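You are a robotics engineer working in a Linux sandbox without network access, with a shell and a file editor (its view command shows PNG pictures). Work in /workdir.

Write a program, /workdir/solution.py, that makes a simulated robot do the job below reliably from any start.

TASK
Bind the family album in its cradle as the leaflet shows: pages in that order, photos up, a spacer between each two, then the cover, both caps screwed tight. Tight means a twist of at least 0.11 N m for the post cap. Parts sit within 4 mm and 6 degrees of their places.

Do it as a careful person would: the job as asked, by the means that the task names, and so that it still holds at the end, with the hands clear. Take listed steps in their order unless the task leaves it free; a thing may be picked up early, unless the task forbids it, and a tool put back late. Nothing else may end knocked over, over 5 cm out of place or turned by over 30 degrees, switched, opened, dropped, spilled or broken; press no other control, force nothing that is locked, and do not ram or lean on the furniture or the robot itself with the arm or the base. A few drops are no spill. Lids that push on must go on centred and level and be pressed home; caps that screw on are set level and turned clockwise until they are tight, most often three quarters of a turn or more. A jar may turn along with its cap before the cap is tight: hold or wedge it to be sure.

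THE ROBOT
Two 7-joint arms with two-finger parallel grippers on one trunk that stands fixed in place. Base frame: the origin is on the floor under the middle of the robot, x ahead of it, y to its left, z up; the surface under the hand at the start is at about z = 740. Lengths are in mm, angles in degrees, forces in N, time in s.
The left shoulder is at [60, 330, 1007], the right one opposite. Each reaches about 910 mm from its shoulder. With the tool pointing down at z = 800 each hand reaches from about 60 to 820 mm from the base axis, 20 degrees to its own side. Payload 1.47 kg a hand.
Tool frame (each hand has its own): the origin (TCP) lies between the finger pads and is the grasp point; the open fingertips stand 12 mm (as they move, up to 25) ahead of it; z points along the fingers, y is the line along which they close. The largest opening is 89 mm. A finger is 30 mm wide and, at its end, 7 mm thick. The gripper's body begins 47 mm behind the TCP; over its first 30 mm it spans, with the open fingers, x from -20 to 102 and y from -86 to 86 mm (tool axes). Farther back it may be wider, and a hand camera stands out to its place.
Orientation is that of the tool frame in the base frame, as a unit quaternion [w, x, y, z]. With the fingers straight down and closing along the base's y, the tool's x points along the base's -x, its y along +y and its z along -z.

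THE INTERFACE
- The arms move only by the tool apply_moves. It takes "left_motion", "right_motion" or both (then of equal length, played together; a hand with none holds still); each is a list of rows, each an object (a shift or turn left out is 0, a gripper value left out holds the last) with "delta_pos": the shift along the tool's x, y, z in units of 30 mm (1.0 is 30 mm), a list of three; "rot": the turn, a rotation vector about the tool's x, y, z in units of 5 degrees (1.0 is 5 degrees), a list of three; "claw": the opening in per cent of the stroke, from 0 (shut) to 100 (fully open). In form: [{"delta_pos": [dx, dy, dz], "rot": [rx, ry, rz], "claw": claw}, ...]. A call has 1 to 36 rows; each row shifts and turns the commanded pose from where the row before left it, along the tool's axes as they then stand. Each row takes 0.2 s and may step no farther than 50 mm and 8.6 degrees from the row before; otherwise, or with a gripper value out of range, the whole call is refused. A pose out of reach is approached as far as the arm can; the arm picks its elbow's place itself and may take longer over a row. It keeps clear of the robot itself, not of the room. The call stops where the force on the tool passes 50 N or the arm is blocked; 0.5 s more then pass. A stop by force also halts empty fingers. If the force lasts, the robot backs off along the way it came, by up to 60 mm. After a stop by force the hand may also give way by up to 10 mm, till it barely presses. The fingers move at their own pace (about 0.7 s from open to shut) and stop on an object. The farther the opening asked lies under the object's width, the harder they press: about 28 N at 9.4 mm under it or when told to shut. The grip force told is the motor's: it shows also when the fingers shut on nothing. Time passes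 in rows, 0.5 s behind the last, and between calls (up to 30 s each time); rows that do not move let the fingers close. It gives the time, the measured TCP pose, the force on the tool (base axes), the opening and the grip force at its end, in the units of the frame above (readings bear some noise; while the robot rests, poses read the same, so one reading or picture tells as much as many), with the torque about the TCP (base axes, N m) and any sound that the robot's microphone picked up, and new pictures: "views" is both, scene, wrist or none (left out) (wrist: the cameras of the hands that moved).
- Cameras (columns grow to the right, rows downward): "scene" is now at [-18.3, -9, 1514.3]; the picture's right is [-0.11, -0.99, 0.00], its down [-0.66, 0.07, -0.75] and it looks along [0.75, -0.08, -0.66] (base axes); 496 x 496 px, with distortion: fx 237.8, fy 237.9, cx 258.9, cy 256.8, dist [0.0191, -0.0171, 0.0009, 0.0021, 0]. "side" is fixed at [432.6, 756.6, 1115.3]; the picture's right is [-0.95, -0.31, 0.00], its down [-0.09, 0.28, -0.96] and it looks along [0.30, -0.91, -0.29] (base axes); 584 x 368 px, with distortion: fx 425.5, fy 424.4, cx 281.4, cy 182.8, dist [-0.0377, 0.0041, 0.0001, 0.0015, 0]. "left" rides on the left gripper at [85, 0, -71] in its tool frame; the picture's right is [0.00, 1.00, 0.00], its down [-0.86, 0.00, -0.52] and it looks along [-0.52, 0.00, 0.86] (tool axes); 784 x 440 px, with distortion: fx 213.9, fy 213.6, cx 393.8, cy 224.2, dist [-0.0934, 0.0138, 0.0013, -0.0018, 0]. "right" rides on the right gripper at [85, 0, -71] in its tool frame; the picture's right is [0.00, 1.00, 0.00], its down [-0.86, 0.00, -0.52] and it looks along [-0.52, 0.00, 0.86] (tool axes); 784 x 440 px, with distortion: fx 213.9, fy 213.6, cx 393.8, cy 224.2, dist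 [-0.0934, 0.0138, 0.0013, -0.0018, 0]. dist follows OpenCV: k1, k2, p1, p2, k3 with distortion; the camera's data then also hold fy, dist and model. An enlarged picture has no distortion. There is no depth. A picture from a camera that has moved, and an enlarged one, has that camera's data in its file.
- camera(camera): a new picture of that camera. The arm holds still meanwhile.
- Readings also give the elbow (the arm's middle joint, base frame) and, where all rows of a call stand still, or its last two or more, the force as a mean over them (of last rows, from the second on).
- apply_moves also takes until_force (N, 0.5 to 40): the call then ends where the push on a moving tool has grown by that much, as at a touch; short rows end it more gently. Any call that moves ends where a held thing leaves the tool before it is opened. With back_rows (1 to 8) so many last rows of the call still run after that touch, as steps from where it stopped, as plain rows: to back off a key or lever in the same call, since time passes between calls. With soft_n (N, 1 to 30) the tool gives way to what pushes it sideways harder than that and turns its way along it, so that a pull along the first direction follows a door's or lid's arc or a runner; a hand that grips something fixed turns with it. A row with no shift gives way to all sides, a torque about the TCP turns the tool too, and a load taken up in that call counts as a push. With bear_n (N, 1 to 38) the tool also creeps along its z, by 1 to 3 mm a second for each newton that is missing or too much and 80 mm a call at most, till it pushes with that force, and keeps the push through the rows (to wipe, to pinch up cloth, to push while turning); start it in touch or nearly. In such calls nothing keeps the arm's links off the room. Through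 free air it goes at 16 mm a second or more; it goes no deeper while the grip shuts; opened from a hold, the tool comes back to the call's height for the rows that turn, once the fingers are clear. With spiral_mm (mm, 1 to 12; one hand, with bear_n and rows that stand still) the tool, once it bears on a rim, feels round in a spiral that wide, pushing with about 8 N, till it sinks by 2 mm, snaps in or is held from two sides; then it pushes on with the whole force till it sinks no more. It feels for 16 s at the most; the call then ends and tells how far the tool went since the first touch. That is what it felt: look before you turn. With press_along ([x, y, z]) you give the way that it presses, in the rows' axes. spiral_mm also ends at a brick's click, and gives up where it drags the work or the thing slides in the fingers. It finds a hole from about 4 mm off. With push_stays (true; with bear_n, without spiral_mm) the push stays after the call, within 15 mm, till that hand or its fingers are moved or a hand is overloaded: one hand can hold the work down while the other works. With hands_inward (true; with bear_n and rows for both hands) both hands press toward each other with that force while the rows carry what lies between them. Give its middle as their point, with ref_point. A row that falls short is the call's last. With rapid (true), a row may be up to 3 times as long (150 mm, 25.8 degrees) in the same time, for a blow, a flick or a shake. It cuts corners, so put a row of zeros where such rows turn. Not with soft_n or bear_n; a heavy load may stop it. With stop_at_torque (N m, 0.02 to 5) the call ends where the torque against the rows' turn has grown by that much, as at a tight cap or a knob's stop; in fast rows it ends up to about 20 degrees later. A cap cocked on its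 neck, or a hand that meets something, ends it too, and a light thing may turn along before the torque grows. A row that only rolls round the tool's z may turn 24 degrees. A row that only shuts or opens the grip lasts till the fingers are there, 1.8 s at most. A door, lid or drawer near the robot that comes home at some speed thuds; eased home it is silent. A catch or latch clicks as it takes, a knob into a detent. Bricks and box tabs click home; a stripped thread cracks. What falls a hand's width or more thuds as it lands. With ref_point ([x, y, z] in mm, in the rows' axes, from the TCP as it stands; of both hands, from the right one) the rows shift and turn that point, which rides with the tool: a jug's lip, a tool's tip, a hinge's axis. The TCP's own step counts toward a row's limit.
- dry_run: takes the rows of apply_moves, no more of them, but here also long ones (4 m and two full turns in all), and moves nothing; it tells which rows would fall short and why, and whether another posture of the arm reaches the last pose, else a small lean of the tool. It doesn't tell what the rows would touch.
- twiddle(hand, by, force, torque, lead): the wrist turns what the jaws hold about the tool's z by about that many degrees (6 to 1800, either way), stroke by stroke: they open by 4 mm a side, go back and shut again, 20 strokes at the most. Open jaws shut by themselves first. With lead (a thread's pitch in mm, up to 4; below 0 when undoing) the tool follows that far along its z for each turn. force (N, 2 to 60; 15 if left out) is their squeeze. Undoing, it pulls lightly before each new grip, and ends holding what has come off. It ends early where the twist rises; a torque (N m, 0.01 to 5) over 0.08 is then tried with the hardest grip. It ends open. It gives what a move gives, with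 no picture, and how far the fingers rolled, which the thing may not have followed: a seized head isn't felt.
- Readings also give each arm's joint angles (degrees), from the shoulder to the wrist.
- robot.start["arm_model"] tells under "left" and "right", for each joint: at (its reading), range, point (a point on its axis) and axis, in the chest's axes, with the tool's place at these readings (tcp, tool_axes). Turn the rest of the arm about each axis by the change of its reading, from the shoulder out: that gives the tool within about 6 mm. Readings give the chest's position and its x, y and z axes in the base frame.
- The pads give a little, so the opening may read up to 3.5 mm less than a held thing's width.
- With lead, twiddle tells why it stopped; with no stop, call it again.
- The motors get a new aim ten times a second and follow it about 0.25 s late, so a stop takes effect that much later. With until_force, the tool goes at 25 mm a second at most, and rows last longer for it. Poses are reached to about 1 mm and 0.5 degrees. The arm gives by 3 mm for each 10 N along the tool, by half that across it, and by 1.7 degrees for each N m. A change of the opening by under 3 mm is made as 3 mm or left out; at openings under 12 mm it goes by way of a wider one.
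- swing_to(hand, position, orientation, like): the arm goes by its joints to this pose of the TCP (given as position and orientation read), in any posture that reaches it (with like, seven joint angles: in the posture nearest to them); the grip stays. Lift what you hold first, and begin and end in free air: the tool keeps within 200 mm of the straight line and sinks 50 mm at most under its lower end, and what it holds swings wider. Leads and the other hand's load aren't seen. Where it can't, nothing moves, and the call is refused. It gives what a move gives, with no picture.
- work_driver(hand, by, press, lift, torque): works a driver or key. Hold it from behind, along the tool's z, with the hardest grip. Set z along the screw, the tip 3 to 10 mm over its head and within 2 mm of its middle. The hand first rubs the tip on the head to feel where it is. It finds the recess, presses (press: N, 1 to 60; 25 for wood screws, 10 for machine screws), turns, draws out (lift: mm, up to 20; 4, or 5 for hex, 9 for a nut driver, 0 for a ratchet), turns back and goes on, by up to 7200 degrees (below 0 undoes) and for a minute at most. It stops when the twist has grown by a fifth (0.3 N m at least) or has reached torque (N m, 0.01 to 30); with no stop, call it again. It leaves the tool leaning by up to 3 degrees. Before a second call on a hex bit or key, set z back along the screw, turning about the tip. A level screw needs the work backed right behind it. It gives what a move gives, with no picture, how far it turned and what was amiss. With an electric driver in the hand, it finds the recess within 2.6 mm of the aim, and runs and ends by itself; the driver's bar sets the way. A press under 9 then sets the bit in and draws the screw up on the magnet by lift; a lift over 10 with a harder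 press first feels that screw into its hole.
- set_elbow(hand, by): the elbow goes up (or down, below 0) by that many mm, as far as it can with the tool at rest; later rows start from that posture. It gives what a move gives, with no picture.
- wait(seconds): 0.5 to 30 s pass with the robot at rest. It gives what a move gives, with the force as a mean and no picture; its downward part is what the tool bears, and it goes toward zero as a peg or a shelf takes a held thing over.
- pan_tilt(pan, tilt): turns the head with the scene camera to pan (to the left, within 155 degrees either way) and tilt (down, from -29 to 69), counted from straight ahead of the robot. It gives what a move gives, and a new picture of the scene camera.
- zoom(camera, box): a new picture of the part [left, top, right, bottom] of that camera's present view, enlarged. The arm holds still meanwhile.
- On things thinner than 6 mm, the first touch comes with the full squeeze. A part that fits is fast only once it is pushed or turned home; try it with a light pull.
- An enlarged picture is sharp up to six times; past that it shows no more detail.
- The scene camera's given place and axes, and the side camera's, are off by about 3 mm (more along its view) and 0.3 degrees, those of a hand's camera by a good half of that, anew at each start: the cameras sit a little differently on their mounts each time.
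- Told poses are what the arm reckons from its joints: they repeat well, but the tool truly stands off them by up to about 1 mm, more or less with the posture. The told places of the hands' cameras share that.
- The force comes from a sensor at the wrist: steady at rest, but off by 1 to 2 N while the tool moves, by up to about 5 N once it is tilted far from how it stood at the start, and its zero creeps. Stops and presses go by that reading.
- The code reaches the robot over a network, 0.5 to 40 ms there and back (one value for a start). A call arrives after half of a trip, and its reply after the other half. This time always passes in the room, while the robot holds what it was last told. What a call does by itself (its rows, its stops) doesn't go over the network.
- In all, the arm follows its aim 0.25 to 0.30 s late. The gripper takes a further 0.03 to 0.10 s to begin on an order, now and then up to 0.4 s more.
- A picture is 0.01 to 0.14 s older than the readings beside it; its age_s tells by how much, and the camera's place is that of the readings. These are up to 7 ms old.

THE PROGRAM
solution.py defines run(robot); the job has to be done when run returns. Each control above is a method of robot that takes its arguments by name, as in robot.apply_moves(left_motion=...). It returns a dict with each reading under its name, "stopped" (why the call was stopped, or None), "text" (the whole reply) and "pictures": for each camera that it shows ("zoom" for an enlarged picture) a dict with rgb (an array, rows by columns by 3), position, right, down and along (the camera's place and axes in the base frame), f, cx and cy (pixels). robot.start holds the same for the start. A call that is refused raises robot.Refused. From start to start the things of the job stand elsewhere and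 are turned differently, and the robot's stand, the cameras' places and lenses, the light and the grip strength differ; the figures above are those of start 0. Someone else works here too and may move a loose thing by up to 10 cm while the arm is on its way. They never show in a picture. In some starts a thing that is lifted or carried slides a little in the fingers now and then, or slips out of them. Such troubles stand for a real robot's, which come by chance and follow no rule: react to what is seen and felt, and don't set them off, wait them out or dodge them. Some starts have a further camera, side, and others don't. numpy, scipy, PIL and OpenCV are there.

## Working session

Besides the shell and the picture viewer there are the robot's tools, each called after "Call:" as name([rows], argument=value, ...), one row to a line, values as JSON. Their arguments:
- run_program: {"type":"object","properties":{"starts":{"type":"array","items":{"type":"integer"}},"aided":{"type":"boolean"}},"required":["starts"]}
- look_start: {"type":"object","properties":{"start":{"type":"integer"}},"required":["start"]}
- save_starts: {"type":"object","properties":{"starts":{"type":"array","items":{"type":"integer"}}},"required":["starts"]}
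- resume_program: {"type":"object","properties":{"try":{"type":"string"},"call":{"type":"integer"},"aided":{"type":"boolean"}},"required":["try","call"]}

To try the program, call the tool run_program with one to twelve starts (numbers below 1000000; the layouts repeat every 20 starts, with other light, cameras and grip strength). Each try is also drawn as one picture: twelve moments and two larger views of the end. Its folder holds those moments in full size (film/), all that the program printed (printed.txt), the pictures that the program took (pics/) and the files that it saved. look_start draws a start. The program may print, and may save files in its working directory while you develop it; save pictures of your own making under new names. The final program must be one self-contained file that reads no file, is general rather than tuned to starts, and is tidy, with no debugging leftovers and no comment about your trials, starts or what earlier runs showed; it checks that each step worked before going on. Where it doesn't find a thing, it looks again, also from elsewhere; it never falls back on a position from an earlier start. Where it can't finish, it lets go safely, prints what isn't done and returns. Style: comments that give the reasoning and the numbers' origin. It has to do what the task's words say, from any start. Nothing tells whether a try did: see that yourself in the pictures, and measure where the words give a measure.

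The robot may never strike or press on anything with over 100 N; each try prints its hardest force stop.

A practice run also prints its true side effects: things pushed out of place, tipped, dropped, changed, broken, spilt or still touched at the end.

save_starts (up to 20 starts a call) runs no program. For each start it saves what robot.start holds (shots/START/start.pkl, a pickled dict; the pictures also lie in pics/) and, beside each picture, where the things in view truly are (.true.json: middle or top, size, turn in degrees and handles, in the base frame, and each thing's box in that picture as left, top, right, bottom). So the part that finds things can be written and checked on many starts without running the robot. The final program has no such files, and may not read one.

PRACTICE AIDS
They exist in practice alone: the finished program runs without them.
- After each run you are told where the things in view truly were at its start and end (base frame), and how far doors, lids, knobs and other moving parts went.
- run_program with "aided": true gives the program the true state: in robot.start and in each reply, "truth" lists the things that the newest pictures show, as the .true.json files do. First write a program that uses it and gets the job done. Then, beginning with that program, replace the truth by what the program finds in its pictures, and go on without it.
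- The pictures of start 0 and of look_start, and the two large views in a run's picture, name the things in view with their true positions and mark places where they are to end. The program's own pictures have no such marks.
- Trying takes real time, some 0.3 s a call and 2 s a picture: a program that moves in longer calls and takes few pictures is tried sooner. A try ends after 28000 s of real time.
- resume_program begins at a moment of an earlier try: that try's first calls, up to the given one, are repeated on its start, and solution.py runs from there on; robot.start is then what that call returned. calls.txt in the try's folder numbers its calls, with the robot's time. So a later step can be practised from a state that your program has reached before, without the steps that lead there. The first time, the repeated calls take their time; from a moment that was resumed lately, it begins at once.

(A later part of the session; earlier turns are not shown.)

```bash
cd /workdir; cat src/b_robot.py; cat src/d_things.py
```

```text
# ---------------------------------------------------------------- the robot

# Link lengths, read off robot.start["arm_model"] with all joints at zero: (along, across).
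UPPER_ARM, FOREARM, WRIST = (293.0, 52.5), (342.5, 77.5), (247.0, 76.0)
FULL_STRETCH = 645   # shoulder to wrist; the straight arm spans 648.8
EASY_STRETCH = 628   # up to here the elbow is bent enough to follow rows well
STROKE = 89.0        # the largest opening
TIP = 24.0           # nearly shut fingertips stand this far ahead of the TCP
ROW_TIME = 0.2
LENS = np.array([85.0, 0, -71])   # a hand's camera in the tool frame; it looks 31 degrees inward


class Hand:
    """One arm with its gripper.  Rows are relative, so it keeps the commanded pose."""

    def __init__(self, cell, name):
        self.cell, self.name = cell, name
        self.side = 1 if name == "right" else -1
        model = cell.state["arm_model"][name]
        self.low, self.high = np.array(model["range"]).T
        self.shoulder = np.array(cell.state["chest position"]) + model["point"][0]
        self.aim = self.pose
        self.mount_error = np.zeros(3)   # of its camera, in the tool's axes
        self.load = None                 # the pose of what it holds, in the tool frame
        self.way_back = []               # the poses passed since that was taken

    def read(self, what):
        return np.array(self.cell.state[f"{self.name}_{what}"], float)

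    @property
    def pose(self):
        w, x, y, z = self.read("orientation")
        return Pose(self.read("position"), Rotation.from_quat([x, y, z, w]).as_matrix())

    @property
    def width(self):
        return float(self.read("width"))

    @property
    def holds(self):
        """The thinnest part keeps the fingers 2 mm apart."""
        return self.load is not None and self.width > 1

    def stretch(self, pose):
        """The least distance from shoulder to wrist with which a pose can be held."""
        d = pose.backed(WRIST[0]).p - self.shoulder
        along = d @ pose.R[:, 2]
        return np.hypot(along, np.sqrt(d @ d - along ** 2) - WRIST[1])

    def least_lean(self, *pose_makers, least=0):
        """The least lean with which all these poses (functions of it) are in easy reach."""
        leans = range(least, 37, 2)
        stretch = [max(self.stretch(make(lean)) for make in pose_makers) for lean in leans]
        return leans[np.argmin(np.maximum(stretch, EASY_STRETCH))]

    def azimuth(self, point):
        """The heading from the shoulder: with its camera on that side a hand reaches farthest."""
        return heading(point - self.shoulder)

    def postures(self, pose):
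        """All joint sets that reach a pose, with elbow and wrist places.

        The last joint fixes the wrist.  The forearm then has to be square to the sixth
        axis and at a known angle to the line from the shoulder, which leaves two ways.
        """
        def dot(a, b):
            return (a * b).sum(-1, keepdims=True)

        def angle(a, b, about):
            return np.arctan2(dot(np.cross(a, b), about), dot(a, b))

        x, y, z = pose.R.T
        q7 = np.radians(np.arange(-174, 175, 1.0))[:, None]
        c, s = np.cos(q7 * self.side), np.sin(q7 * self.side)
        x6, y6 = s * y - c * x, -s * x - c * y
        wrist = pose.p - WRIST[0] * z + WRIST[1] * x6
        span = np.linalg.norm(wrist - self.shoulder, axis=1, keepdims=True)
        line = (wrist - self.shoulder) / span
        upper, fore = np.hypot(*UPPER_ARM), np.hypot(*FOREARM)
        found = []
        with np.errstate(invalid="ignore"):
            cone = (np.arccos((fore ** 2 + span ** 2 - upper ** 2) / (2 * fore * span))
                    + np.arctan2(FOREARM[1], FOREARM[0]))
            a, b = dot(line, z), dot(line, x6)
            for way, flip in itertools.product((1, -1), repeat=2):
                q6 = -np.arctan2(b, a) - way * np.arccos(np.cos(cone) / np.hypot(a, b))
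                z5 = np.cos(q6) * z - np.sin(q6) * x6
                x4 = np.cos(cone) * unit(z5 - dot(z5, line) * line) - np.sin(cone) * line
                y4 = np.cross(z5, x4)
                elbow = wrist - FOREARM[0] * z5 + FOREARM[1] * x4
                up = unit(elbow - self.shoulder)
                z3 = (UPPER_ARM[0] * up - UPPER_ARM[1] * np.cross(y4, up)) / upper
                q1 = np.arctan2(flip * z3[:, 1:2], flip * z3[:, :1])
                y2 = np.hstack([-np.sin(q1), np.cos(q1), 0 * q1])
                q = np.degrees(np.hstack([
                    self.side * q1, flip * np.arccos(z3[:, 2:]), self.side * angle(y2, y4, z3),
                    angle(z3, z5, y4) % (2 * np.pi), self.side * angle(y4, y6, z5),
                    (q6 + np.pi) % (2 * np.pi) - np.pi, q7]))
                found.append(np.hstack([q, elbow])[((q > self.low) & (q < self.high)).all(1)])
        found = np.vstack(found)
        return found[:, :7], found[:, 7:]

    def swing_once(self, pose, then=None):
        """Go by the joints, into the plainest posture for this pose or for one to follow:
        elbow up, joints off their ends."""
        q, elbow = self.postures(then or pose)
        if not len(q):
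            raise Trouble(f"the {self.name} hand cannot reach {pose.p.round()}")
        room = np.minimum(q - self.low, self.high - q).min(1)
        # A sixth joint below zero would hang the wrist under a level tool.
        merit = np.minimum(room, 45) + elbow[:, 2] / 5 - np.abs(q[:, 2]) / 4 - 200 * (q[:, 5] < 10)
        x, y, z, w = Rotation.from_matrix(pose.R).as_quat()
        reply = self.cell.call("swing_to", hand=self.name, position=pose.p.tolist(),
                               orientation=[w, x, y, z], like=q[np.argmax(merit)].tolist())
        self.arrive(pose, reply["stopped"])

    def swing(self, pose, then=None):
        """A swing that would stray too far is refused: then untwist the arm and come nearer."""
        for _ in range(3):
            with suppress(Refusal):
                return self.swing_once(pose, then)
            with suppress(Trouble):
                self.swing_once(self.aim)
            way = (pose.p - self.aim.p) * [1, 1, 0]
            self.move(self.aim.shifted(way * 90 / max(np.linalg.norm(way), 90)))
        self.swing_once(pose)

    def move(self, *poses, speed=200, spin=40, width=None, goes=2, **stops):
        """Go straight through the poses (mm/s, degrees/s).  With a stop condition,
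        tell whether it was met; any other stop is trouble.  Close to the trunk the
        arm may end a little short while its elbow comes round, and gets a second go."""
        rows, last = [], self.aim
        for goal in poses:
            far, round_ = last.gap(goal)
            count = max(1, int(np.ceil(max(far / speed, round_ / spin) / ROW_TIME - 0.01)))
            start = last
            for i in range(count):
                # The robot takes rows to a tenth of a mm and degree; the rest goes into the next.
                step = start.toward(goal, (i + 1) / count)
                shift, twist = (last.inverse() @ step.p).round(1), last.twist_to(step).round(1)
                last = last @ Pose(shift, Rotation.from_rotvec(twist, degrees=True).as_matrix())
                row = {"delta_pos": (shift / 30).tolist(), "rot": (twist / 5).tolist()}
                if width is not None:
                    row["claw"] = min(100, 100 * width / STROKE)
                rows.append((row, last))
        for first in range(0, len(rows), 36):
            part = rows[first:first + 36]
            motion = {f"{self.name}_motion": [row for row, _ in part]}
            stopped = self.cell.call("apply_moves", **motion, **stops)["stopped"]
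            if "bear_n" in stops or stops and "asked" in (stopped or ""):
                self.aim = self.pose
                return True
            self.arrive(part[-1][1], stopped, 1 if stops else goes)
        return False

    def arrive(self, goal, stopped, goes=1):
        """Poses are reached to 1 mm and half a degree; six times that means the arm is short."""
        far, round_ = self.pose.gap(goal)
        if stopped or far > 6 or round_ > 3:
            self.aim = self.pose
            if stopped or far > 40 or goes == 1:
                raise Trouble(f"the {self.name} hand did not get to {goal.p.round()}: "
                              f"{stopped or f'{far:.0f} mm and {round_:.0f} degrees short'}")
            self.move(goal, speed=50, spin=20, goes=goes - 1)
        else:
            self.aim = goal

    def raise_elbow(self):
        """Rows may leave the elbow thrown inward, in the other arm's way."""
        with suppress(Refusal):
            self.cell.call("set_elbow", hand=self.name, by=200)

    def grip(self, width):
        self.move(self.aim, width=width)

    def carry(self, *poses, **pace):
        """Move, and note the way for putting the load back."""
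        self.move(*poses, **pace)
        self.way_back += poses

    def put_back(self):
        """Go back the way it came, and feel for the end."""
        place, *way = self.way_back
        self.rise(way[-1].p[2] if way else 0)
        self.move(*way[::-1], speed=100, spin=30)
        self.move(place, until_force=3)
        self.load = None

    def within_reach(self, pose):
        """The pose drawn in toward the shoulder as far as the reach asks for."""
        for _ in range(30):
            if self.stretch(pose) > EASY_STRETCH:
                pose = pose.shifted(-10 * level(self.azimuth(pose.p)))
        return pose

    def rise(self, z):
        """Go up to this height at least."""
        try:
            self.move(self.within_reach(self.aim.at_height(max(z, self.aim.p[2]))))
        except Trouble:
            # Close to the trunk the arm may stop a little short, which is high enough.
            if self.pose.p[2] < z - 50:
                raise


def tones(rgb):
    """Brightness and two colour ratios, as logarithms: contrasts then hold in any light."""
    r, g, b = np.moveaxis(np.log(rgb.astype(np.float32) + 16), -1, 0)
    return np.dstack([(r + g + b) / 3, r - g, g - b])


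class View:
    """A picture with its camera's geometry."""

    def __init__(self, picture, camera):
        self.rgb, self.camera = picture["rgb"], camera
        self.tones = tones(self.rgb)
        self.pose = Pose(picture["position"],
                         np.column_stack([picture[k] for k in ("right", "down", "along")]))
        self.f = np.array([picture["f"], picture.get("fy", picture["f"])])
        self.centre = np.array([picture["cx"], picture["cy"]])
        self.dist = picture.get("dist")

    def project(self, points):
        q = (np.asarray(points, float) - self.pose.p) @ self.pose.R
        xy = q[..., :2] / np.maximum(q[..., 2:], 1)
        if self.dist is not None:
            # Only used to aim a zoom, so the radial terms are enough.
            r2 = np.minimum((xy ** 2).sum(-1, keepdims=True), 5)
            xy = xy * (1 + self.dist[0] * r2 + self.dist[1] * r2 ** 2)
        return self.centre + self.f * xy

    def scale(self, point):
        """Pixels to the mm at a point."""
        return self.f[0] / max((point - self.pose.p) @ self.pose.R[:, 2], 1)


class Cell:
    """The robot with its latest readings and its cameras."""

    def __init__(self, robot):
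        self.robot, self.state = robot, dict(robot.start)
        self.left, self.right = Hand(self, "left"), Hand(self, "right")
        self.hands = {"left": self.left, "right": self.right}
        self.cameras = {name: View(shot, name) for name, shot in robot.start["pictures"].items()}
        self.mounts = {name: hand.pose.inverse() @ self.cameras[name].pose
                       for name, hand in self.hands.items()}

    def call(self, control, **arguments):
        try:
            reply = getattr(self.robot, control)(**arguments)
        except self.robot.Refused as why:
            raise Refusal(f"{control} was refused: {why}") from None
        self.state.update(reply)
        return reply

    def turn_head(self, point):
        d = point - self.cameras["scene"].pose.p
        tilt = np.degrees(np.arctan2(-d[2], np.hypot(d[0], d[1])))
        reply = self.call("pan_tilt", pan=float(heading(d)), tilt=float(min(tilt, 68)))
        self.cameras["scene"] = View(reply["pictures"]["scene"], "scene")

    def look(self, camera, points, margin):
        """An enlarged picture that holds the points and a margin round them."""
        whole = self.cameras[camera]
        if camera in self.hands:
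            whole.pose = self.hands[camera].pose @ self.mounts[camera]
        ring = margin * np.array([level(a) for a in range(0, 360, 45)])
        pixels = whole.project((np.reshape(points, (-1, 1, 3)) + ring).reshape(-1, 3))
        size = np.array(whole.rgb.shape[1::-1])
        low, high = np.clip(pixels.min(0), 0, size), np.clip(pixels.max(0), 0, size)
        half = np.maximum(high - low, size / 6) / 2   # pictures are sharp up to six times
        middle = np.clip((low + high) / 2, half, size - half)
        box = np.round([*(middle - half), *(middle + half)]).astype(int).tolist()
        view = View(self.call("zoom", camera=camera, box=box)["pictures"]["zoom"], camera)
        if camera in self.hands:
            hand = self.hands[camera]
            view.pose = view.pose.shifted(hand.pose.R @ hand.mount_error)
        return view


# ---------------------------------------------------------------- the things

# Heights: the table's is given; the others are measured up from it on the parts.
TABLE = 740.0
BACK_TOP = TABLE + 48
POST_TIP = TABLE + 75
SHOULDER = POST_TIP - 7      # the 5 mm thread ends on the 6 mm shaft
RACK_TOP = TABLE + 190
FENCE_TOP = TABLE + 50
RAIL_TOP = TABLE + 15
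TRAY_FLOOR = TABLE + 5
PAGE, COVER, SPACER, CAP_HEIGHT = 2.0, 3.0, 3.0, 11.0   # thicknesses
SPACER_WIDTH, CAP_WIDTH = 22.0, 20.0
RAILS = np.array([-5.0, 50])                            # across the tray, from its middle
PAIR = np.array([[-40.0, 0, 0], [40, 0, 0]])            # posts, and holes, about their middle

# A sheet's frame: origin in the middle of the photo side, x from the holes to the free
# end, z out of the photos.  Its holes' frame has x along them, like the posts' frame.
SHEET_CORNERS = np.array([[-90.0, -65, 0], [90, -65, 0], [90, 65, 0], [-90, 65, 0]])
SHEET_HOLES = Pose([-78, 0, 0], axes(Y, Z))
FREE_END, HOLED_END = 90 * X, -90 * X


def corners_within(inset):
    return SHEET_CORNERS - inset * np.sign(SHEET_CORNERS)


def sheet_end(depth, count):
    """The free end of a sheet, with so much of both sides."""
    return Outline(edge((90 - depth, -65), (90, -65), count), edge((90, -65), (90, 65), 12),
                   edge((90, 65), (90 - depth, 65), count), thickness=PAGE, shade=0.6)


def holes(count):
    return [ring(x, 0, -4, count) for x in PAIR[:, 0]]


# The outlines have the parts' own measures; the last numbers count the points on a rim.
SHEET = Outline(*box(90, 65, (14, 10)), thickness=PAGE)
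HOLES = Outline(*holes(16), thickness=PAGE)
BOUND_END = Outline(*holes(16), edge((65, -30), (65, 12), 6), edge((65, 12), (-65, 12), 12),
                    edge((-65, 12), (-65, -30), 6), thickness=PAGE)
STRIP = Outline(*box(65, 11, (8, 3)), thickness=SPACER)
HOLED_STRIP = Outline(*box(65, 11, (16, 8)), *holes(16), thickness=SPACER)
CAP = Outline(ring(0, 0, CAP_WIDTH / 2, 32), thickness=CAP_HEIGHT - 1)
CAP_FACE = Outline(ring(0, 0, CAP_WIDTH / 2 - 0.9, 32))   # inside the chamfer
BORE = Outline(ring(0, 0, -2.6, 16))
CAP_SIDE = Outline(*box(CAP_HEIGHT / 2, CAP_WIDTH / 2, (5, 10)))   # lying with its axis along x
TRAY = Outline(*box(100, 100, (8, 8)), thickness=15)
LEAFLET = Outline(*box(210, 148.5, (8, 6)))   # an A3 board
# The cradle's fence, drawn about the place where the posts belong.
FENCE = Outline(edge((74.4, -100), (74.4, 21.4), 8), edge((74.4, 21.4), (-74.4, 21.4), 12),
                edge((-74.4, 21.4), (-74.4, -100), 8))
ENDPAPER = Outline(*box(60.5, 75.6, (8, 10)))   # on the album's back
ENDPAPER_POSTS = Pose([0, 88.4, 0])             # the posts' frame in the endpaper's


def tinted(colour, brightness, ratios):
    """How like a colour each pixel is, given how far brightness and ratios may stray."""
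    leeway = np.array([brightness, ratios, ratios])
    return lambda image: 1 / (1 + (((image - colour) / leeway) ** 2).sum(-1) ** 2)


# The materials' tones in warm room light (5.6 is full white), with leeway for other light.
WHITE = tinted((5.45, 0.05, 0.14), 0.8, 0.22)
GREY = tinted((4.7, 0.12, 0.1), 0.9, 0.21)
WOOD = tinted((5.3, 0.17, 0.33), 0.6, 0.22)
BRASS = tinted((4.9, 0.3, 0.95), 2.0, 0.42)


def pale_wood(image):
    """Strong light washes the wood out to white."""
    return np.maximum(WOOD(image), WHITE(image))


def colour_at(view, points):
    pixels = view.project(points).astype(np.float32)[None]
    return np.median(cv2.remap(view.tones, pixels, None, cv2.INTER_LINEAR)[0], axis=0)


def sheet_colour(view, pose):
    """The colour of the margin at the free end, which no photo covers."""
    return colour_at(view, pose @ [[86, y, 0] for y in range(-56, 57, 8)])


def colour_gaps(wanted, seen):
    """Squared differences of all pairs of colours; brightness counts half."""
    return (((np.array(wanted)[:, None] - np.array(seen)) * [0.5, 1, 1]) ** 2).sum(-1)


def brass_only(view, point, size):
    """The view with small brass things white and all else black.  Brass is yellower
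    than any page, or else glints; both count from the surroundings' median colour."""
    around = tones(cv2.medianBlur(view.rgb, min(2 * int(size * view.scale(point) / 2) + 1, 201)))
    lead = view.tones - around
    yellow = lead[..., 2] / np.maximum(0.9 - around[..., 2], 0.3)
    glint = lead[..., 0] / np.clip(5.5 - around[..., 0], 0.25, 0.7)
    share = np.clip((np.maximum(yellow, 0) + np.maximum(glint, 0) - 0.2) / 0.6, 0, 1)
    bare = copy.copy(view)
    bare.tones = share[..., None] * np.float32([0.5, 0, 0])
    return bare


def post_outline(view, spine, posts, lowest):
    """The posts' silhouette, drawn in the plane of their tips: each slice of a post is
    a disc there, shifted toward the camera's foot."""
    eye = spine.inverse() @ view.pose.p
    slices = [(0, 1.7), (0.9, 2.65)]   # (depth, radius): the chamfered tip, then thread and shaft
    slices += [(depth, 2.65 if depth < 7 else 3) for depth in np.arange(2, lowest, 0.5)]
    parts = []
    for post in posts:
        toward = unit((eye - post) * [1, 1, 0])
        discs = [((eye + (post - depth * Z - eye) * eye[2] / (eye[2] + depth)) * [1, 1, 0],
                  radius * eye[2] / (eye[2] + depth)) for depth, radius in slices]
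        centres, radii = (np.array(column) for column in zip(*discs))
        out = np.array([turn(Z, a) @ -toward for a in np.linspace(-80, 80, 11)])
        outermost = np.argmax(out @ centres.T + radii, axis=1)
        parts.append((centres[outermost] + radii[outermost, None] * out, out))
        for side in (np.cross(Z, toward), np.cross(toward, Z)):
            down = np.linspace(2, len(slices) - 1, 4).astype(int)
            parts.append((centres[down] + radii[down, None] * side, np.tile(side, (4, 1))))
    return Outline(*parts)


def standing(x, y, lean=3):
    """A sheet in the rack, holes down, facing the robot and leaning back."""
    return Pose([x, y, RACK_TOP - 90], turn(Y, lean) @ axes(Z, -X))


def read_leaflet(view, pose):
    """The colours of the pages in the order of the steps, then the cover's.

    The steps fill a grid of panels, 101.5 by 86 mm; 2, 4, 6 and 8 each show a page.
    Its bare margin beside the holes runs from (-70, 85) to (-79, 64) in panel 2."""
    margin = np.linspace([-70, 85, 0], [-79, 64, 0], 9)
    margin = np.vstack([margin + dx * X for dx in (-2, 0, 2)])
    pages = [margin + [203 * column, -86 * row, 0] for row in (0, 1) for column in (0, 1)]
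    cover = np.linspace([125, -85, 0], [175, -85, 0], 9)   # in the last panel, from above
    return [colour_at(view, pose @ points) for points in pages + [cover]]


def find_posts(view, guess, reach, stack_top, posts=PAIR):
    """The posts' frame (at their tips, x from the near to the far one), or None.
    A single post tells neither the turn nor the depth."""
    view, visible = brass_only(view, guess.p, 18), min(POST_TIP - stack_top, 12)
    both = len(posts) - 1
    for reach, step, turns in ((reach, 1.2, both * reach / 3), (2, 0.5, both * 1.5)):
        score, guess = scan(view, post_outline(view, guess, posts, visible), guess, reach, step,
                            spread(turns, step), lambda image: 2 * image[..., 0])[0]
    pose, share = refine(view, post_outline(view, guess, posts, visible), guess,
                         (2, 2, 2 * both, 0, 0, 2 * both), 0.8)
    DBG(score, share, pose)
    return pose if score > 0.28 and share > 0.6 else None


def locate(view, outline, guess, reach, turns, step, slack, tint=None, plane=np.eye(3), least=0.5):
    """The pose of a thing within `reach` mm and `turns` degrees of a guess, or None."""
    size = np.linalg.norm(outline.rim, axis=1).max()
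    score, pose = scan(view, outline, guess, reach, step, spread(turns, np.degrees(step / size)),
                       tint, plane)[0]
    pose, share = refine(view, outline, pose, slack, 1.5 * step, tint)
    DBG(_sys._getframe(1).f_code.co_name, score, share, pose, 'moved', guess.inverse() @ pose)
    return pose if score > least and share > 0.6 else None


def hued(colour):
    """How like a colour each pixel is in any slant of the light: the hue stays within
    some 10 degrees, while saturation and brightness stray far.  The cameras' casts
    differ by some 0.05 besides, which matters for a pale colour."""
    plane = np.array([[0, 0], [0.71, 0.41], [0, 0.82]])   # tones to an even plane of colours
    chroma = colour @ plane
    plane = plane @ np.column_stack([chroma, chroma[::-1] * [1, -1]]) / (chroma @ chroma)
    cast = 0.05 / np.linalg.norm(chroma)

    def likeness(image):
        along, across = np.moveaxis(image @ plane, -1, 0)
        offs = (across / (0.15 * np.abs(along) + 0.8 * cast), (along - 0.95) / (0.6 + 1.2 * cast),
                (image[..., 0] - colour[0]) / 0.7)
        return np.float32(1 / (1 + sum(off ** 2 for off in offs) ** 2))
    return likeness


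def rim_fit(view, likeness, places, turns, gap):
    """For many poses of a sheet: how far its margin has the colour, and what lies `gap`
    pixels outside of it has not."""
    def all_round(corners, gap):
        quad = np.float32(view.project(places[:, None] + corners @ turns.transpose(0, 2, 1)))
        side = np.roll(quad, -1, 1) - quad
        way = np.sign(side[:, 0, 0] * side[:, 1, 1] - side[:, 0, 1] * side[:, 1, 0])
        quad += unit(side[..., ::-1] * [1, -1]) * gap * way[:, None, None]
        rim = quad[:, :, None] + np.linspace([0.06], [0.94], 8, dtype="f") * side[:, :, None]
        return cv2.remap(likeness, rim.reshape(len(rim), -1, 2), None, cv2.INTER_LINEAR)

    inside = np.minimum(all_round(SHEET_CORNERS, -gap), all_round(corners_within(7), 0))
    return (inside - all_round(SHEET_CORNERS, gap)).mean(1)


def hunt(views, tint, middle, reach):
    """A sheet in any pose within reach of a point, as (score, pose).  Of many random poses
    the fittest are varied again and again, in ever sharper pictures."""
    chance = np.random.default_rng(0)
    places = middle + chance.uniform(-1, 1, (30000, 3)) * reach
    turns = Rotation.random(len(places), chance)
    layers = [tint(cv2.GaussianBlur(view.tones, (0, 0), 0.7)) for view in views]
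    for blur, count in zip(np.geomspace(16, 1, 36), np.geomspace(3000, 150, 36).astype(int)):
        R = turns.as_matrix()
        sunk = TABLE - blur - places[:, 2] + np.abs(R[:, 2, :2]) @ [90, 65]   # into the table
        fit = -0.01 * np.maximum(sunk, 0)
        for view, layer in zip(views, layers):
            gap = max(blur * view.scale(middle), 1.2)
            blurred = cv2.GaussianBlur(layer, (0, 0), gap / 2)
            fit += rim_fit(view, blurred, places, R, gap) / len(views)
        fittest = np.argsort(-fit)[:count]
        best = float(fit[fittest[0]]), Pose(places[fittest[0]], R[fittest[0]])
        parents = np.repeat(fittest, 10)
        change = chance.normal(size=(len(parents), 6))
        change *= chance.uniform(0, 1.5 * blur, (len(parents), 1))
        places = places[parents] + change[:, :3]
        turns = turns[parents] * Rotation.from_rotvec(change[:, 3:] / 70)   # moves the rim as far
    return best


def right_way_round(views, tint, pose):
    """A sheet's rim fits four ways.  Its back is plain, and one end has holes; an end that
    is hidden in the rack is taken to have them."""
    def facing(pose):
        return [view for view in views if unit(view.pose.p - pose.p) @ pose.R[:, 2] > 0.25]

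    def plain(pose):
        grid = pose @ [[[x, y, 0] for x in range(-60, 61, 12)] for y in range(-40, 41, 10)]
        patches = [cv2.remap(view.tones, np.float32(view.project(grid)), None, cv2.INTER_LINEAR)
                   for view in facing(pose)]
        even = [(tint(patch[:, 1:]) > 0.2) & (np.abs(np.diff(patch, axis=1)).max(2) < 0.08)
                for patch in patches]
        return max(map(np.mean, even), default=0.65)   # unseen: between a photo side and a back

    def holed(pose):
        ends = [side @ SHEET_HOLES for side in (pose, pose.turned(pose.R[:, 0], 180))]
        scores = [scan(view, HOLES, end, 5, 1, plane=end.R)[0][0]
                  for end in ends for view in facing(end)]
        return max(scores, default=0) + pose.R[2, 0] / 6

    DBG(plain(pose), plain(pose.turned(pose.R[:, 0], 180)), holed(pose), holed(pose.turned(pose.R[:, 2], 180)))
    pose = min(pose, pose.turned(pose.R[:, 0], 180), key=plain)
    return max(pose, pose.turned(pose.R[:, 2], 180), key=holed)
```

```bash
cd /workdir; cat src/g_small.py; cat src/e_holds.py
```

```text
    # ------------------------------------------------------------ spacers and caps

    def support(self, point):
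        """The height of what lies under a point: the album, the tray's floor or the table."""
        x, y, _ = self.spine.inverse() @ point
        if abs(x) < 70 and -168 < y < 20:
            return self.stack_top
        if np.abs((self.tray.inverse() @ point)[:2]).max() < 100:
            return TRAY_FLOOR
        return TABLE

    def lookouts(self):
        """Where to look for a small part: the tray, then the table all round.  After
        trouble the album comes first, since nothing may be left lying on it."""
        album = self.spine.at_height(self.stack_top) @ [0, -50, 0]
        if self.again:
            yield album
        yield self.tray.p
        for view in itertools.islice(self.overviews(), 2):
            self.tray = self.see_tray(view) or self.tray
            yield self.tray.p
        for x, y in ((-130, 120), (-130, 330), (60, 420), (60, 140), (-130, -80)):
            yield np.array([album[0] + x, album[1] + y, TABLE])

    def find_parts(self, finder):
        """Look down with the left hand, spot by spot, till the finder sees parts."""
        hand = self.left
        if self.again:
            self.view_album()
        self.park(self.right)
        for spot in self.lookouts():
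            lookout = overhead(hand, spot, 260)
            if hand.aim.R[2, 2] > -0.6:
                self.park(hand)
            hand.rise(lookout.p[2])
            hand.move(lookout, width=STROKE)
            view = self.cell.look("left", spot, 170)
            found = finder(view, spot)
            if found:
                if np.linalg.norm((found[0].p - self.tray.p)[:2]) < 200:
                    tray = locate(view, TRAY, self.tray, 100, 30, 4, (4, 4, 0, 0, 0, 3), pale_wood)
                    self.tray = tray or self.tray
                return found
        raise Trouble("it cannot be found")

    def roomiest(self, grasps, width, held, others):
        """Of grasps in their order of liking, the first that keeps 3 mm off the tray's rim
        and rails and off other parts; after trouble, farther."""
        rim = [(-97, s, 97, s) for s in (-97, 97)] + [(s, -97, s, 97) for s in (-97, 97)]
        rails = [(x, -94, x, 94) for x in RAILS]
        obstacles = rods(self.tray, 3, *rim) + rods(self.tray, 4, *rails) + others
        enough = 3 + self.again
        return max(grasps, key=lambda grasp: min(room(grasp, width, held, obstacles), enough))

    def pick(self, part, grasp, width, least_depth):
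        """Take a small part with the left hand; tells how deep its fingers got."""
        hand = self.left
        hand.move(grasp.shifted(14 * Z), speed=80)
        if hand.move(grasp, until_force=4):
            hand.move(hand.aim.shifted(3 * Z), hand.aim.shifted(0.3 * Z))
        depth = part.p[2] - (hand.pose @ [[-15, 0, TIP], [15, 0, TIP]])[:, 2].min()
        DBG(depth)
        if depth < least_depth:
            raise Trouble("the fingers met something beside it")
        hand.grip(0)
        self.check_hold(hand, width)
        hand.load, hand.way_back = hand.pose.inverse() @ part, [hand.aim]
        hand.carry(hand.aim.shifted(25 * Z), speed=60)
        hand.rise(POST_TIP + 60)
        hand.way_back.append(hand.aim)
        self.check_hold(hand, width)
        return depth

    def see_spacers(self, view, spot):
        """Grey bars; their holes tell them from the fingers and from shadows."""
        found, guess = [], Pose(spot + SPACER * Z)
        for score, pose in scan(view, STRIP, guess, 170, 2.5, spread(90, 2.5), GREY, count=6):
            pose, share = refine(view, STRIP, pose, (3, 3, 6, 0, 0, 3), 5, GREY)
            DBG(score, share, pose, scan(view, HOLES, pose, 2, 0.7)[0][0])
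            if score > 0.35 and share > 0.75 and scan(view, HOLES, pose, 2, 0.7)[0][0] > 0.56:
                found.append(Pose(pose.p, turn(Z, (heading(pose.R[:, 0]) + 90) % 180 - 90)))
        return found

    def take_spacer(self):
        """Across its width, at a lean with which the hand also reaches the posts."""
        hand = self.left
        strip, *others = self.find_parts(self.see_spacers)
        others = [rod for other in others for rod in rods(other, SPACER_WIDTH / 2, (-58, 0, 58, 0))]

        def grasp(lean, shift=0):
            """Deep between the tray's rails, or else down to whatever it lies on."""
            point = strip @ [shift, 0, 0]
            point[2] = max(point[2] - SPACER - 7.5, self.support(point) + 0.3)
            return pinch(point, heading(strip.R[:, 0]), lean)

        def over_posts(lean):
            return pinch(self.spine.p + 15 * Z, heading(self.spine.R[:, 0]), lean)

        lean = hand.least_lean(grasp, over_posts)
        hand.move(grasp(lean).shifted([-20, 0, 45]), width=36)
        view = self.cell.look("left", strip @ STRIP.rim, 20)
        strip = locate(view, HOLED_STRIP, strip, 12, 4, 1.5, (3, 3, 5, 0, 4, 3), GREY, least=0.35)
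        if strip is None:
            raise Trouble("it has moved")
        on_rails = np.abs((strip @ PAIR)[:, 2] - RAIL_TOP - SPACER).max() < 2.5
        if on_rails:
            strip = upright(strip, RAIL_TOP + SPACER)
        grasps = [grasp(lean, shift) for shift in sorted(spread(24, 3), key=abs)]
        best = self.roomiest(grasps, 36, SPACER_WIDTH, others)
        if self.pick(strip, best, SPACER_WIDTH, 1.5) > 6:
            if on_rails:
                self.vacant = self.tray.inverse() @ strip
        elif self.vacant is not None:
            place = self.tray @ Pose([RAILS.mean(), self.vacant.p[1], SPACER]) @ hand.load.inverse()
            hand.way_back = [place, place.shifted(12 * Z), place.at_height(hand.aim.p[2])]
            raise Trouble("it is held by the very tips; it goes on the rails for a deeper grip")

    def see_held_spacer(self, reach):
        """The pads fix it across its width; it may lie anywhere along and between them."""
        hand = self.left
        guess = hand.pose @ hand.load
        view = self.cell.look("left", guess @ STRIP.rim, 12)
        found = locate(view, HOLED_STRIP, guess, (reach, 2), 0, 1, (3, 1, 3, 0, 4, 1),
                       GREY, guess.R, 0.3)
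        if found is None:
            raise Trouble("it cannot be seen in the hand")
        hand.load = hand.pose.inverse() @ found

    def add_spacer(self):
        """Lower a spacer well over the posts and let it slide down the rest."""
        hand = self.left

        def place(z, x=0, y=0):
            return self.spine.at_height(z + SPACER) @ Pose([x, y, 0]) @ hand.load.inverse()

        if self.let_go:
            self.let_go = False   # if this second look fails too, it is taken up again
            hand.move(overhead(hand, self.spine.p, 200), width=STROKE)
        else:
            self.take_spacer()
            lookout = place(POST_TIP + 30, -60, 24)
            hand.carry(lookout)
            self.see_posts("left", 12)
            self.see_held_spacer(10)
            self.line_up(place, lambda: self.see_held_spacer(5))
            # The fingertips stand up to 8 mm below it.
            hand.move(place(self.stack_top + 9), speed=15, until_force=3)
            if hand.pose.p[2] > place(POST_TIP - 2).p[2]:
                raise Trouble("it does not go over the posts")
            self.check_hold(hand, SPACER_WIDTH)
            hand.load, self.let_go = None, True
            hand.grip(SPACER_WIDTH + 5)
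            hand.move(hand.aim.shifted(30 * Z), speed=80)
            hand.move(lookout.shifted(-14 * Y), width=60)
        self.check_stack(hand, STRIP, SPACER, GREY)

    def see_caps(self, view, spot):
        """Brass discs, but for those that are on their posts already."""
        found, guess = [], Pose(spot).at_height(self.support(spot) + CAP_HEIGHT)
        taken = self.spine @ PAIR[self.capped]
        for score, pose in scan(view, CAP, guess, 170, 2.5, tint=BRASS, count=4, apart=17):
            pose, share = refine(view, CAP, pose, (3, 3, 0, 0, 0, 0), 4, BRASS)
            eye, ray = view.pose.p, pose.p - view.pose.p
            # On the cover it would lie higher, and so nearer to the camera.
            for z in (self.stack_top, TRAY_FLOOR, TABLE):
                point = eye + ray * (z + CAP_HEIGHT - eye[2]) / ray[2]
                if self.support(point) >= z:
                    break
            DBG(score, share, point)
            bound = any(np.linalg.norm((post - point)[:2]) < 12 for post in taken)
            if score > 0.45 and share > 0.65 and not bound:
                found.append(Pose(point))
        return found

    def see_cap_face(self, guess, reach):
        view = self.cell.look("left", guess.p, reach + 16)
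        cap = locate(view, CAP, guess, reach, 0, 1, (2, 2, 0, 0, 0, 0), BRASS)
        if cap is None:
            raise Trouble("it is not where it was")
        return refine(view, CAP_FACE, cap, (1, 1, 0, 0, 0, 0), 1, BRASS)[0]

    def turning_lean(self, post):
        """The least lean with which the left hand can make a quarter turn on this post."""
        facing = self.left.azimuth(post)
        return self.left.least_lean(lambda lean: pinch(post, facing - 45, lean, 8),
                                    lambda lean: pinch(post, facing + 45, lean, 8))

    def find_upright_cap(self):
        """A cap that stands bore down, and the other one as an obstacle.  From above, one
        that has fallen shows its bore or its oblong side; it is tipped on till it stands."""
        hand = self.left
        for _ in range(6):
            cap, *others = self.find_parts(self.see_caps)
            others = [rod for other in others for rod in rods(other, CAP_WIDTH / 2, (0, 0, 0, 0))]
            hand.move(overhead(hand, cap.p, 200))
            view = self.cell.look("left", cap.p, 30)
            round_, face = scan(view, CAP, cap, 8, 0.7, tint=BRASS)[0]
            oblong, side = scan(view, CAP_SIDE, cap, 8, 1, spread(90, 5), BRASS)[0]
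            bore = scan(view, BORE, face, 1, 0.5)[0][0]
            DBG(round_, oblong, bore, face, side)
            if max(round_, oblong) < 0.4:
                raise Trouble("it has moved")
            if oblong > round_:
                self.tumble(side, (0, 180, 90, -90), others, lying=True)
            elif bore > 0.45:
                self.tumble(Pose(face.p, self.tray.R), sorted(spread(90, 15), key=abs), others)
            else:
                return face, others
        raise Trouble("it does not come to stand bore down")

    def tumble(self, cap, ways, others, lying=False):
        """Take a cap, tip it forward by 75 degrees (its balance is at 61) and set it down on
        the tray's free floor.  One that lies wedged is taken by its faces and only moved there."""
        hand = self.left
        foot = cap.at_height(self.support(cap.p) + 0.5).p
        facing = hand.azimuth(foot)
        ways = [way for way in np.add(ways, heading(cap.R[:, 0]))
                if level(way) @ level(facing) > -0.5]

        def grasp(way, ahead):
            lean = hand.least_lean(lambda lean: pinch(foot, way, lean, ahead), least=-10)
            return pinch(foot, way, lean, ahead)

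        best = self.roomiest([grasp(way, ahead) for way in ways for ahead in (6, 12, 0, -12)],
                             32, CAP_HEIGHT if lying else CAP_WIDTH, others)
        hand.move(best.shifted(50 * Z), width=32)
        by_faces = lying and abs(best.R[:, 1] @ cap.R[:, 0]) > 0.7
        self.pick(cap, best, CAP_HEIGHT if by_faces else CAP_WIDTH, 6)
        middle = best.inverse() @ (foot + ((CAP_WIDTH if lying else CAP_HEIGHT) / 2 - 0.5) * Z)
        spots = self.tray.at_height(TRAY_FLOOR + 11.5) @ [[-52, y, 0] for y in (0, 45, -45)]
        spot = max(spots, key=lambda spot: min(clearance(spot, others), 50))
        along = heading(self.tray.R[:, 0])
        tipped = downward(along + 90) if by_faces else downward(along, 65)
        place = Pose(spot - tipped @ middle, tipped)
        hand.carry(place.shifted(80 * Z), place.shifted(25 * Z))
        hand.move(place, until_force=3)
        hand.load = None
        hand.grip(hand.width + 8)
        hand.move(hand.aim.shifted(45 * Z), pinch(spot + 130 * Z, along, 10), speed=120)
        self.park(hand)

    def take_cap(self, post):
        """The cap sits 8 mm behind the fingers' middle, where there is room for that."""
        hand = self.left
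        cap, others = self.find_upright_cap()
        in_tray = self.support(cap.p) == TRAY_FLOOR
        along = heading(self.tray.R[:, 0]) if in_tray else hand.azimuth(cap.p)

        def grasp(lean, way=0, ahead=8):
            return pinch(cap.p - (CAP_HEIGHT - 3) * Z, along + way, lean, ahead)

        def best():
            return self.roomiest([grasp(lean, way, ahead) for way in sorted(spread(90, 15), key=abs)
                                  for ahead in (8, 11, 0, -8, -11)], 32, CAP_WIDTH, others)

        lean = max(self.turning_lean(post), hand.least_lean(grasp))
        hand.move(best().shifted(40 * Z - 10 * level(along)), width=32)
        cap = self.see_cap_face(cap, 8)
        grasp = best()
        self.pick(Pose(cap.p, turn(Z, heading(grasp.R[:, 0]))), grasp, CAP_WIDTH, 5)

    def see_held_cap(self):
        """It can only slide down between the pads, which its bearing from the camera shows."""
        hand = self.left
        guess = hand.pose @ hand.load
        found = locate(self.cell.look("left", guess.p, 22), CAP_FACE, guess, (6, 1.5), 0, 0.7,
                       (0, 1, 2, 0, 0, 0), None, guess.R[:, ::-1], 0.4)
        if found is None or (hand.pose.inverse() @ found.p)[2] > TIP - 1:
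            raise Trouble("it has slid in the fingers")
        hand.load = hand.pose.inverse() @ found

    def set_cap(self, index):
        """The cap's bore takes the post from about 1 mm off and then sinks by 2.5 to 4.5 mm.
        A first touch beside the bore tells the tip's height; then feel for the bore."""
        hand = self.left
        facing = turn(Z, hand.azimuth(self.spine @ PAIR[index]))

        def place(z, off):
            post = Pose(self.spine @ PAIR[index] + facing @ off, facing)
            return post.at_height(z + CAP_HEIGHT) @ hand.load.inverse()

        def touch(off):
            """Where the cap's top comes to rest."""
            above = place(POST_TIP + 3, off)
            hand.move(hand.aim.at_height(above.p[2] + 1), above, speed=60)
            hand.move(place(POST_TIP - 7, off), speed=10, until_force=2.5)
            self.see_held_cap()
            return (hand.pose @ hand.load).p

        hand.carry(place(POST_TIP + 25, -50 * X))
        self.see_posts("left", 8, PAIR[index:index + 1])
        self.see_held_cap()
        hand.move(place(POST_TIP + 12, 5.5 * Y))
        on_tip = touch(5.5 * Y)[2]   # off toward a pad, where the push cannot tilt it
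        high = on_tip - POST_TIP - CAP_HEIGHT
        DBG(high)
        if abs(high) > 3:
            self.riding = np.sign(PAIR[index, 0]) * (high > 0)
            raise Trouble(f"its post was felt {high:+.0f} mm off the right height")
        rings = [radius * level(way) for radius in (1.3, 2.4)
                 for way in (180, 0, 120, 300, 60, 240)]
        for off in [0 * X] + rings:
            cap = touch(off - 0.6 * X)   # the view from beyond the post errs about so much
            DBG(off, on_tip - cap[2], cap - self.spine @ PAIR[index])
            if 1.5 < on_tip - cap[2] < 6:
                hand.load, self.let_go = None, True
                return cap
        raise Trouble("it does not go on its post")

    def add_cap(self, index):
        """Set a cap on the near (0) or the far (1) post and screw it tight."""
        hand = self.left
        post = self.spine @ PAIR[index]
        if self.let_go:
            self.let_go = False   # unless it is still there, it has to be fetched again
            self.view_album()
            self.park(self.right)
            top = (self.spine @ Pose(PAIR[index])).at_height(SHOULDER + CAP_HEIGHT + 1.5)
            hand.move(overhead(hand, top.p, 200), width=CAP_WIDTH + 8)
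            axis, self.let_go = self.see_cap_face(top, 5).p, True
            hand.move(pinch(axis + 10 * Z, hand.azimuth(post), self.turning_lean(post), 8))
        else:
            if self.riding:
                side, self.riding = self.riding, 0
                self.push_off_fence(side)
            self.take_cap(post)
            axis = self.set_cap(index)
        self.tighten(axis)
        self.capped.append(index)
        hand.move(hand.aim.shifted(40 * Z), speed=80)

    def tighten(self, axis):
        """Turn clockwise, stroke by stroke, till the twist passes 0.125 N m (the task's 0.11
        and a margin for the sensor) twice running; a single stop may be a catch in the thread."""
        hand = self.left
        facing, lean = hand.azimuth(axis), self.turning_lean(Pose(axis).at_height(POST_TIP).p)
        axis = Pose(axis).at_height(self.stack_top + 3.5).p

        def stroke(start, end):
            ways = np.linspace(start, end, int(abs(end - start) / 8) + 2)
            return [pinch(axis, facing + way, lean, 8) for way in ways]

        def way():
            return (heading(hand.aim.R[:, 0]) - facing + 180) % 360 - 180

        half = 60 if max(hand.stretch(pose) for pose in stroke(60, -60)) < EASY_STRETCH + 5 else 45
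        stopped = False
        for _ in range(30):   # the thread takes a good four turns
            hand.grip(CAP_WIDTH + 8)
            hand.move(*stroke(way(), half), spin=43)
            hand.grip(0)
            self.check_hold(hand, CAP_WIDTH)
            before = stopped
            stopped = hand.move(*stroke(half, -half)[1:], spin=43, stop_at_torque=0.125)
            DBG(_, stopped, way(), hand.read("ft_force"))
            if before and stopped and way() > half - 35:
                # The pads slide at 0.14 to 0.2 N m, so a last short pull cannot overdo it.
                hand.move(*stroke(way(), way() - 25)[1:], spin=43)
                hand.grip(CAP_WIDTH + 8)
                return
        raise Trouble("it does not get tight")


def run(robot):
    job = Job(robot)
    steps = [("reading the leaflet and finding the album", job.get_ready),
             ("page 1", job.add_sheet)]
    for page in (2, 3, 4):
        steps += [(f"spacer {page - 1}", job.add_spacer), (f"page {page}", job.add_sheet)]
    # The far cap comes first: the hand reaches over the near post to turn it.
    steps += [("the cover", job.add_sheet), ("squaring the album in its cradle", job.square_up),
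              ("the far cap", lambda: job.add_cap(1)), ("the near cap", lambda: job.add_cap(0)),
              ("the last check of the album's place", job.square_up)]
    while steps and job.attempt(*steps[0]):
        steps.pop(0)
    job.clear()
    print("Not done: " + "; ".join(name for name, _ in steps) if steps else "The album is bound.")


# ---------------------------------------------------------------- holds

LAY_TILT = 9   # free end up, so that the lower finger (12.5 thick) clears the stack

# The left hand holds a sheet by its near edge, on the bare part beside the small photo.
# Its tip lies deep enough for the sheet to balance on that finger and on its bound end.
SIDE_GRIP = Pose([45, -31, 0], turn(Z, -12) @ axes(-X, Y)).backed(TIP)
CARRY_HEIGHT = RACK_TOP + 35   # clears the other sheets even if this one slides a little
HANDOVER = Pose([520, -40, TABLE + 295], axes(Z, Y))   # upright between the arms, holes down


def right_grip(x, y, slant):
    """The right hand's hold on a sheet: from the free end, or slanted toward the bare side."""
    return Pose([x, y, 0], turn(Z, -slant) @ axes(Y, -X)).backed(TIP)


def top_grip(slant):
    """The hold for carrying: 22 mm deep, beside the photos."""
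    return right_grip(68 + slant ** 2 / 125, -25, slant)


def lifted(tool, grip, z, way=Z):
    """The tool pose moved till the held sheet's lowest corner is at this height."""
    lowest = (tool @ grip.inverse() @ SHEET_CORNERS)[:, 2].min()
    return tool.shifted((z - lowest) / way[2] * way)


def plan_draw(hand, sheet):
    """How to draw a sheet: the hold, and the tool's poses at the grip, out of the slot
    and over the rack.  The sheet is first stood nearly upright, so that it would fall
    back into its slot.  Where the arm is too short to lift it straight up, the hold
    slants, the sheet is tipped forward, and it turns in its plane as it rises."""
    lean = np.degrees(np.arcsin(sheet.R[2, 2]))
    foot, plans = (sheet @ SHEET_CORNERS)[:, 2].min(), []
    for tip, slant in itertools.product((0, 1.5, 3, 4), (0, 12, -12, 25, -25)):
        grip = top_grip(slant)
        tipped = sheet.turned(sheet.R[:, 1], min(2 - tip - lean, 0), sheet @ HOLED_END)
        up, across, normal = tipped.R.T
        hold = tipped @ grip
        for lift, swing, shift in itertools.product(
                (45, 34), (0, 30, -30, 60, -60, 80, -80), (0, 50, -50, 100, -100)):
            free = hold.shifted(lift * up)   # the slots are 26 deep
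            swung = free.turned(normal, -swing).shifted(shift * across)
            out = lifted(swung, grip, CARRY_HEIGHT, up)
            path = [free.toward(out, share) for share in np.linspace(0, 1, 7)]
            dips = any(lifted(pose, grip, foot - 3 + lift).p[2] > pose.p[2] for pose in path)
            if dips or abs(slant + swing) > 95:
                continue
            strain = max(map(hand.stretch, path + [hold, HANDOVER @ grip])) - EASY_STRETCH + 8
            # Reach comes first; within it, the plainest way.
            cost = (3 * max(strain, 0) + tip ** 2 + abs(slant) / 3 + abs(swing) / 8
                    + abs(shift) / 25 - lift / 2)
            plans.append((cost, grip, hold, free, out))
    return min(plans, key=lambda plan: plan[0])[1:]


def overhead(hand, point, height):
    """The tool pose from which its camera looks straight down on a point."""
    R = downward(hand.azimuth(point), 31)
    return Pose(point + height * Z - R @ LENS, R)


def pinch(point, camera_heading, lean, ahead=0):
    """Fingers down with their lowest corner at the point's height, and the middle of
    their 32 mm wide ends `ahead` of it."""
    middle = point + ahead * level(camera_heading) + 15 * abs(np.sin(np.radians(lean))) * Z
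    return Pose(middle, downward(camera_heading, lean)).backed(TIP)


def rods(pose, radius, *lines):
    """Obstacles for the fingers: level lines (x, y, x, y in a pose's frame), so thick."""
    return [(*(pose @ [[x0, y0, 0], [x1, y1, 0]])[:, :2], radius) for x0, y0, x1, y1 in lines]


def clearance(points, obstacles):
    """The least level distance from the points to the obstacles."""
    points, gaps = np.reshape(points, (-1, 3))[:, :2], [np.inf]
    for a, b, radius in obstacles:
        share = np.clip((points - a) @ (b - a) / ((b - a) @ (b - a) + 1e-6), 0, 1)
        gaps.append(np.linalg.norm(points - a - np.outer(share, b - a), axis=1).min() - radius)
    return min(gaps)


def room(tool, width, held, obstacles):
    """How far the fingers' ends (32 by 7) stay from obstacles as they shut on a part."""
    return clearance(tool @ [[x, side * y, TIP] for x in range(-16, 17, 4) for side in (-1, 1)
                             for y in np.linspace(held / 2, width / 2 + 7, 5)], obstacles)


def upright(pose, z):
    """The pose set level at this height."""
    return Pose([*pose.p[:2], z], turn(Z, heading(pose.R[:, 0])))


class Sheet:
    """A page or the cover."""

    def __init__(self, name, colour, thickness):
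        self.name, self.colour, self.thickness = name, colour, thickness
        self.shades = [tinted(colour, 0.8, 0.27),
                       tinted([min(colour[0] + 0.4, 5.5), *(0.4 * colour[1:])], 0.5, 0.2)]
        self.pose = None      # in the rack
        self.lost_at = None   # about where it is, once it has slipped out of a hand

    def tint(self, image):
        """Its colour on the leaflet, or that colour washed out by strong light."""
        return np.maximum(*(shade(image) for shade in self.shades))
```

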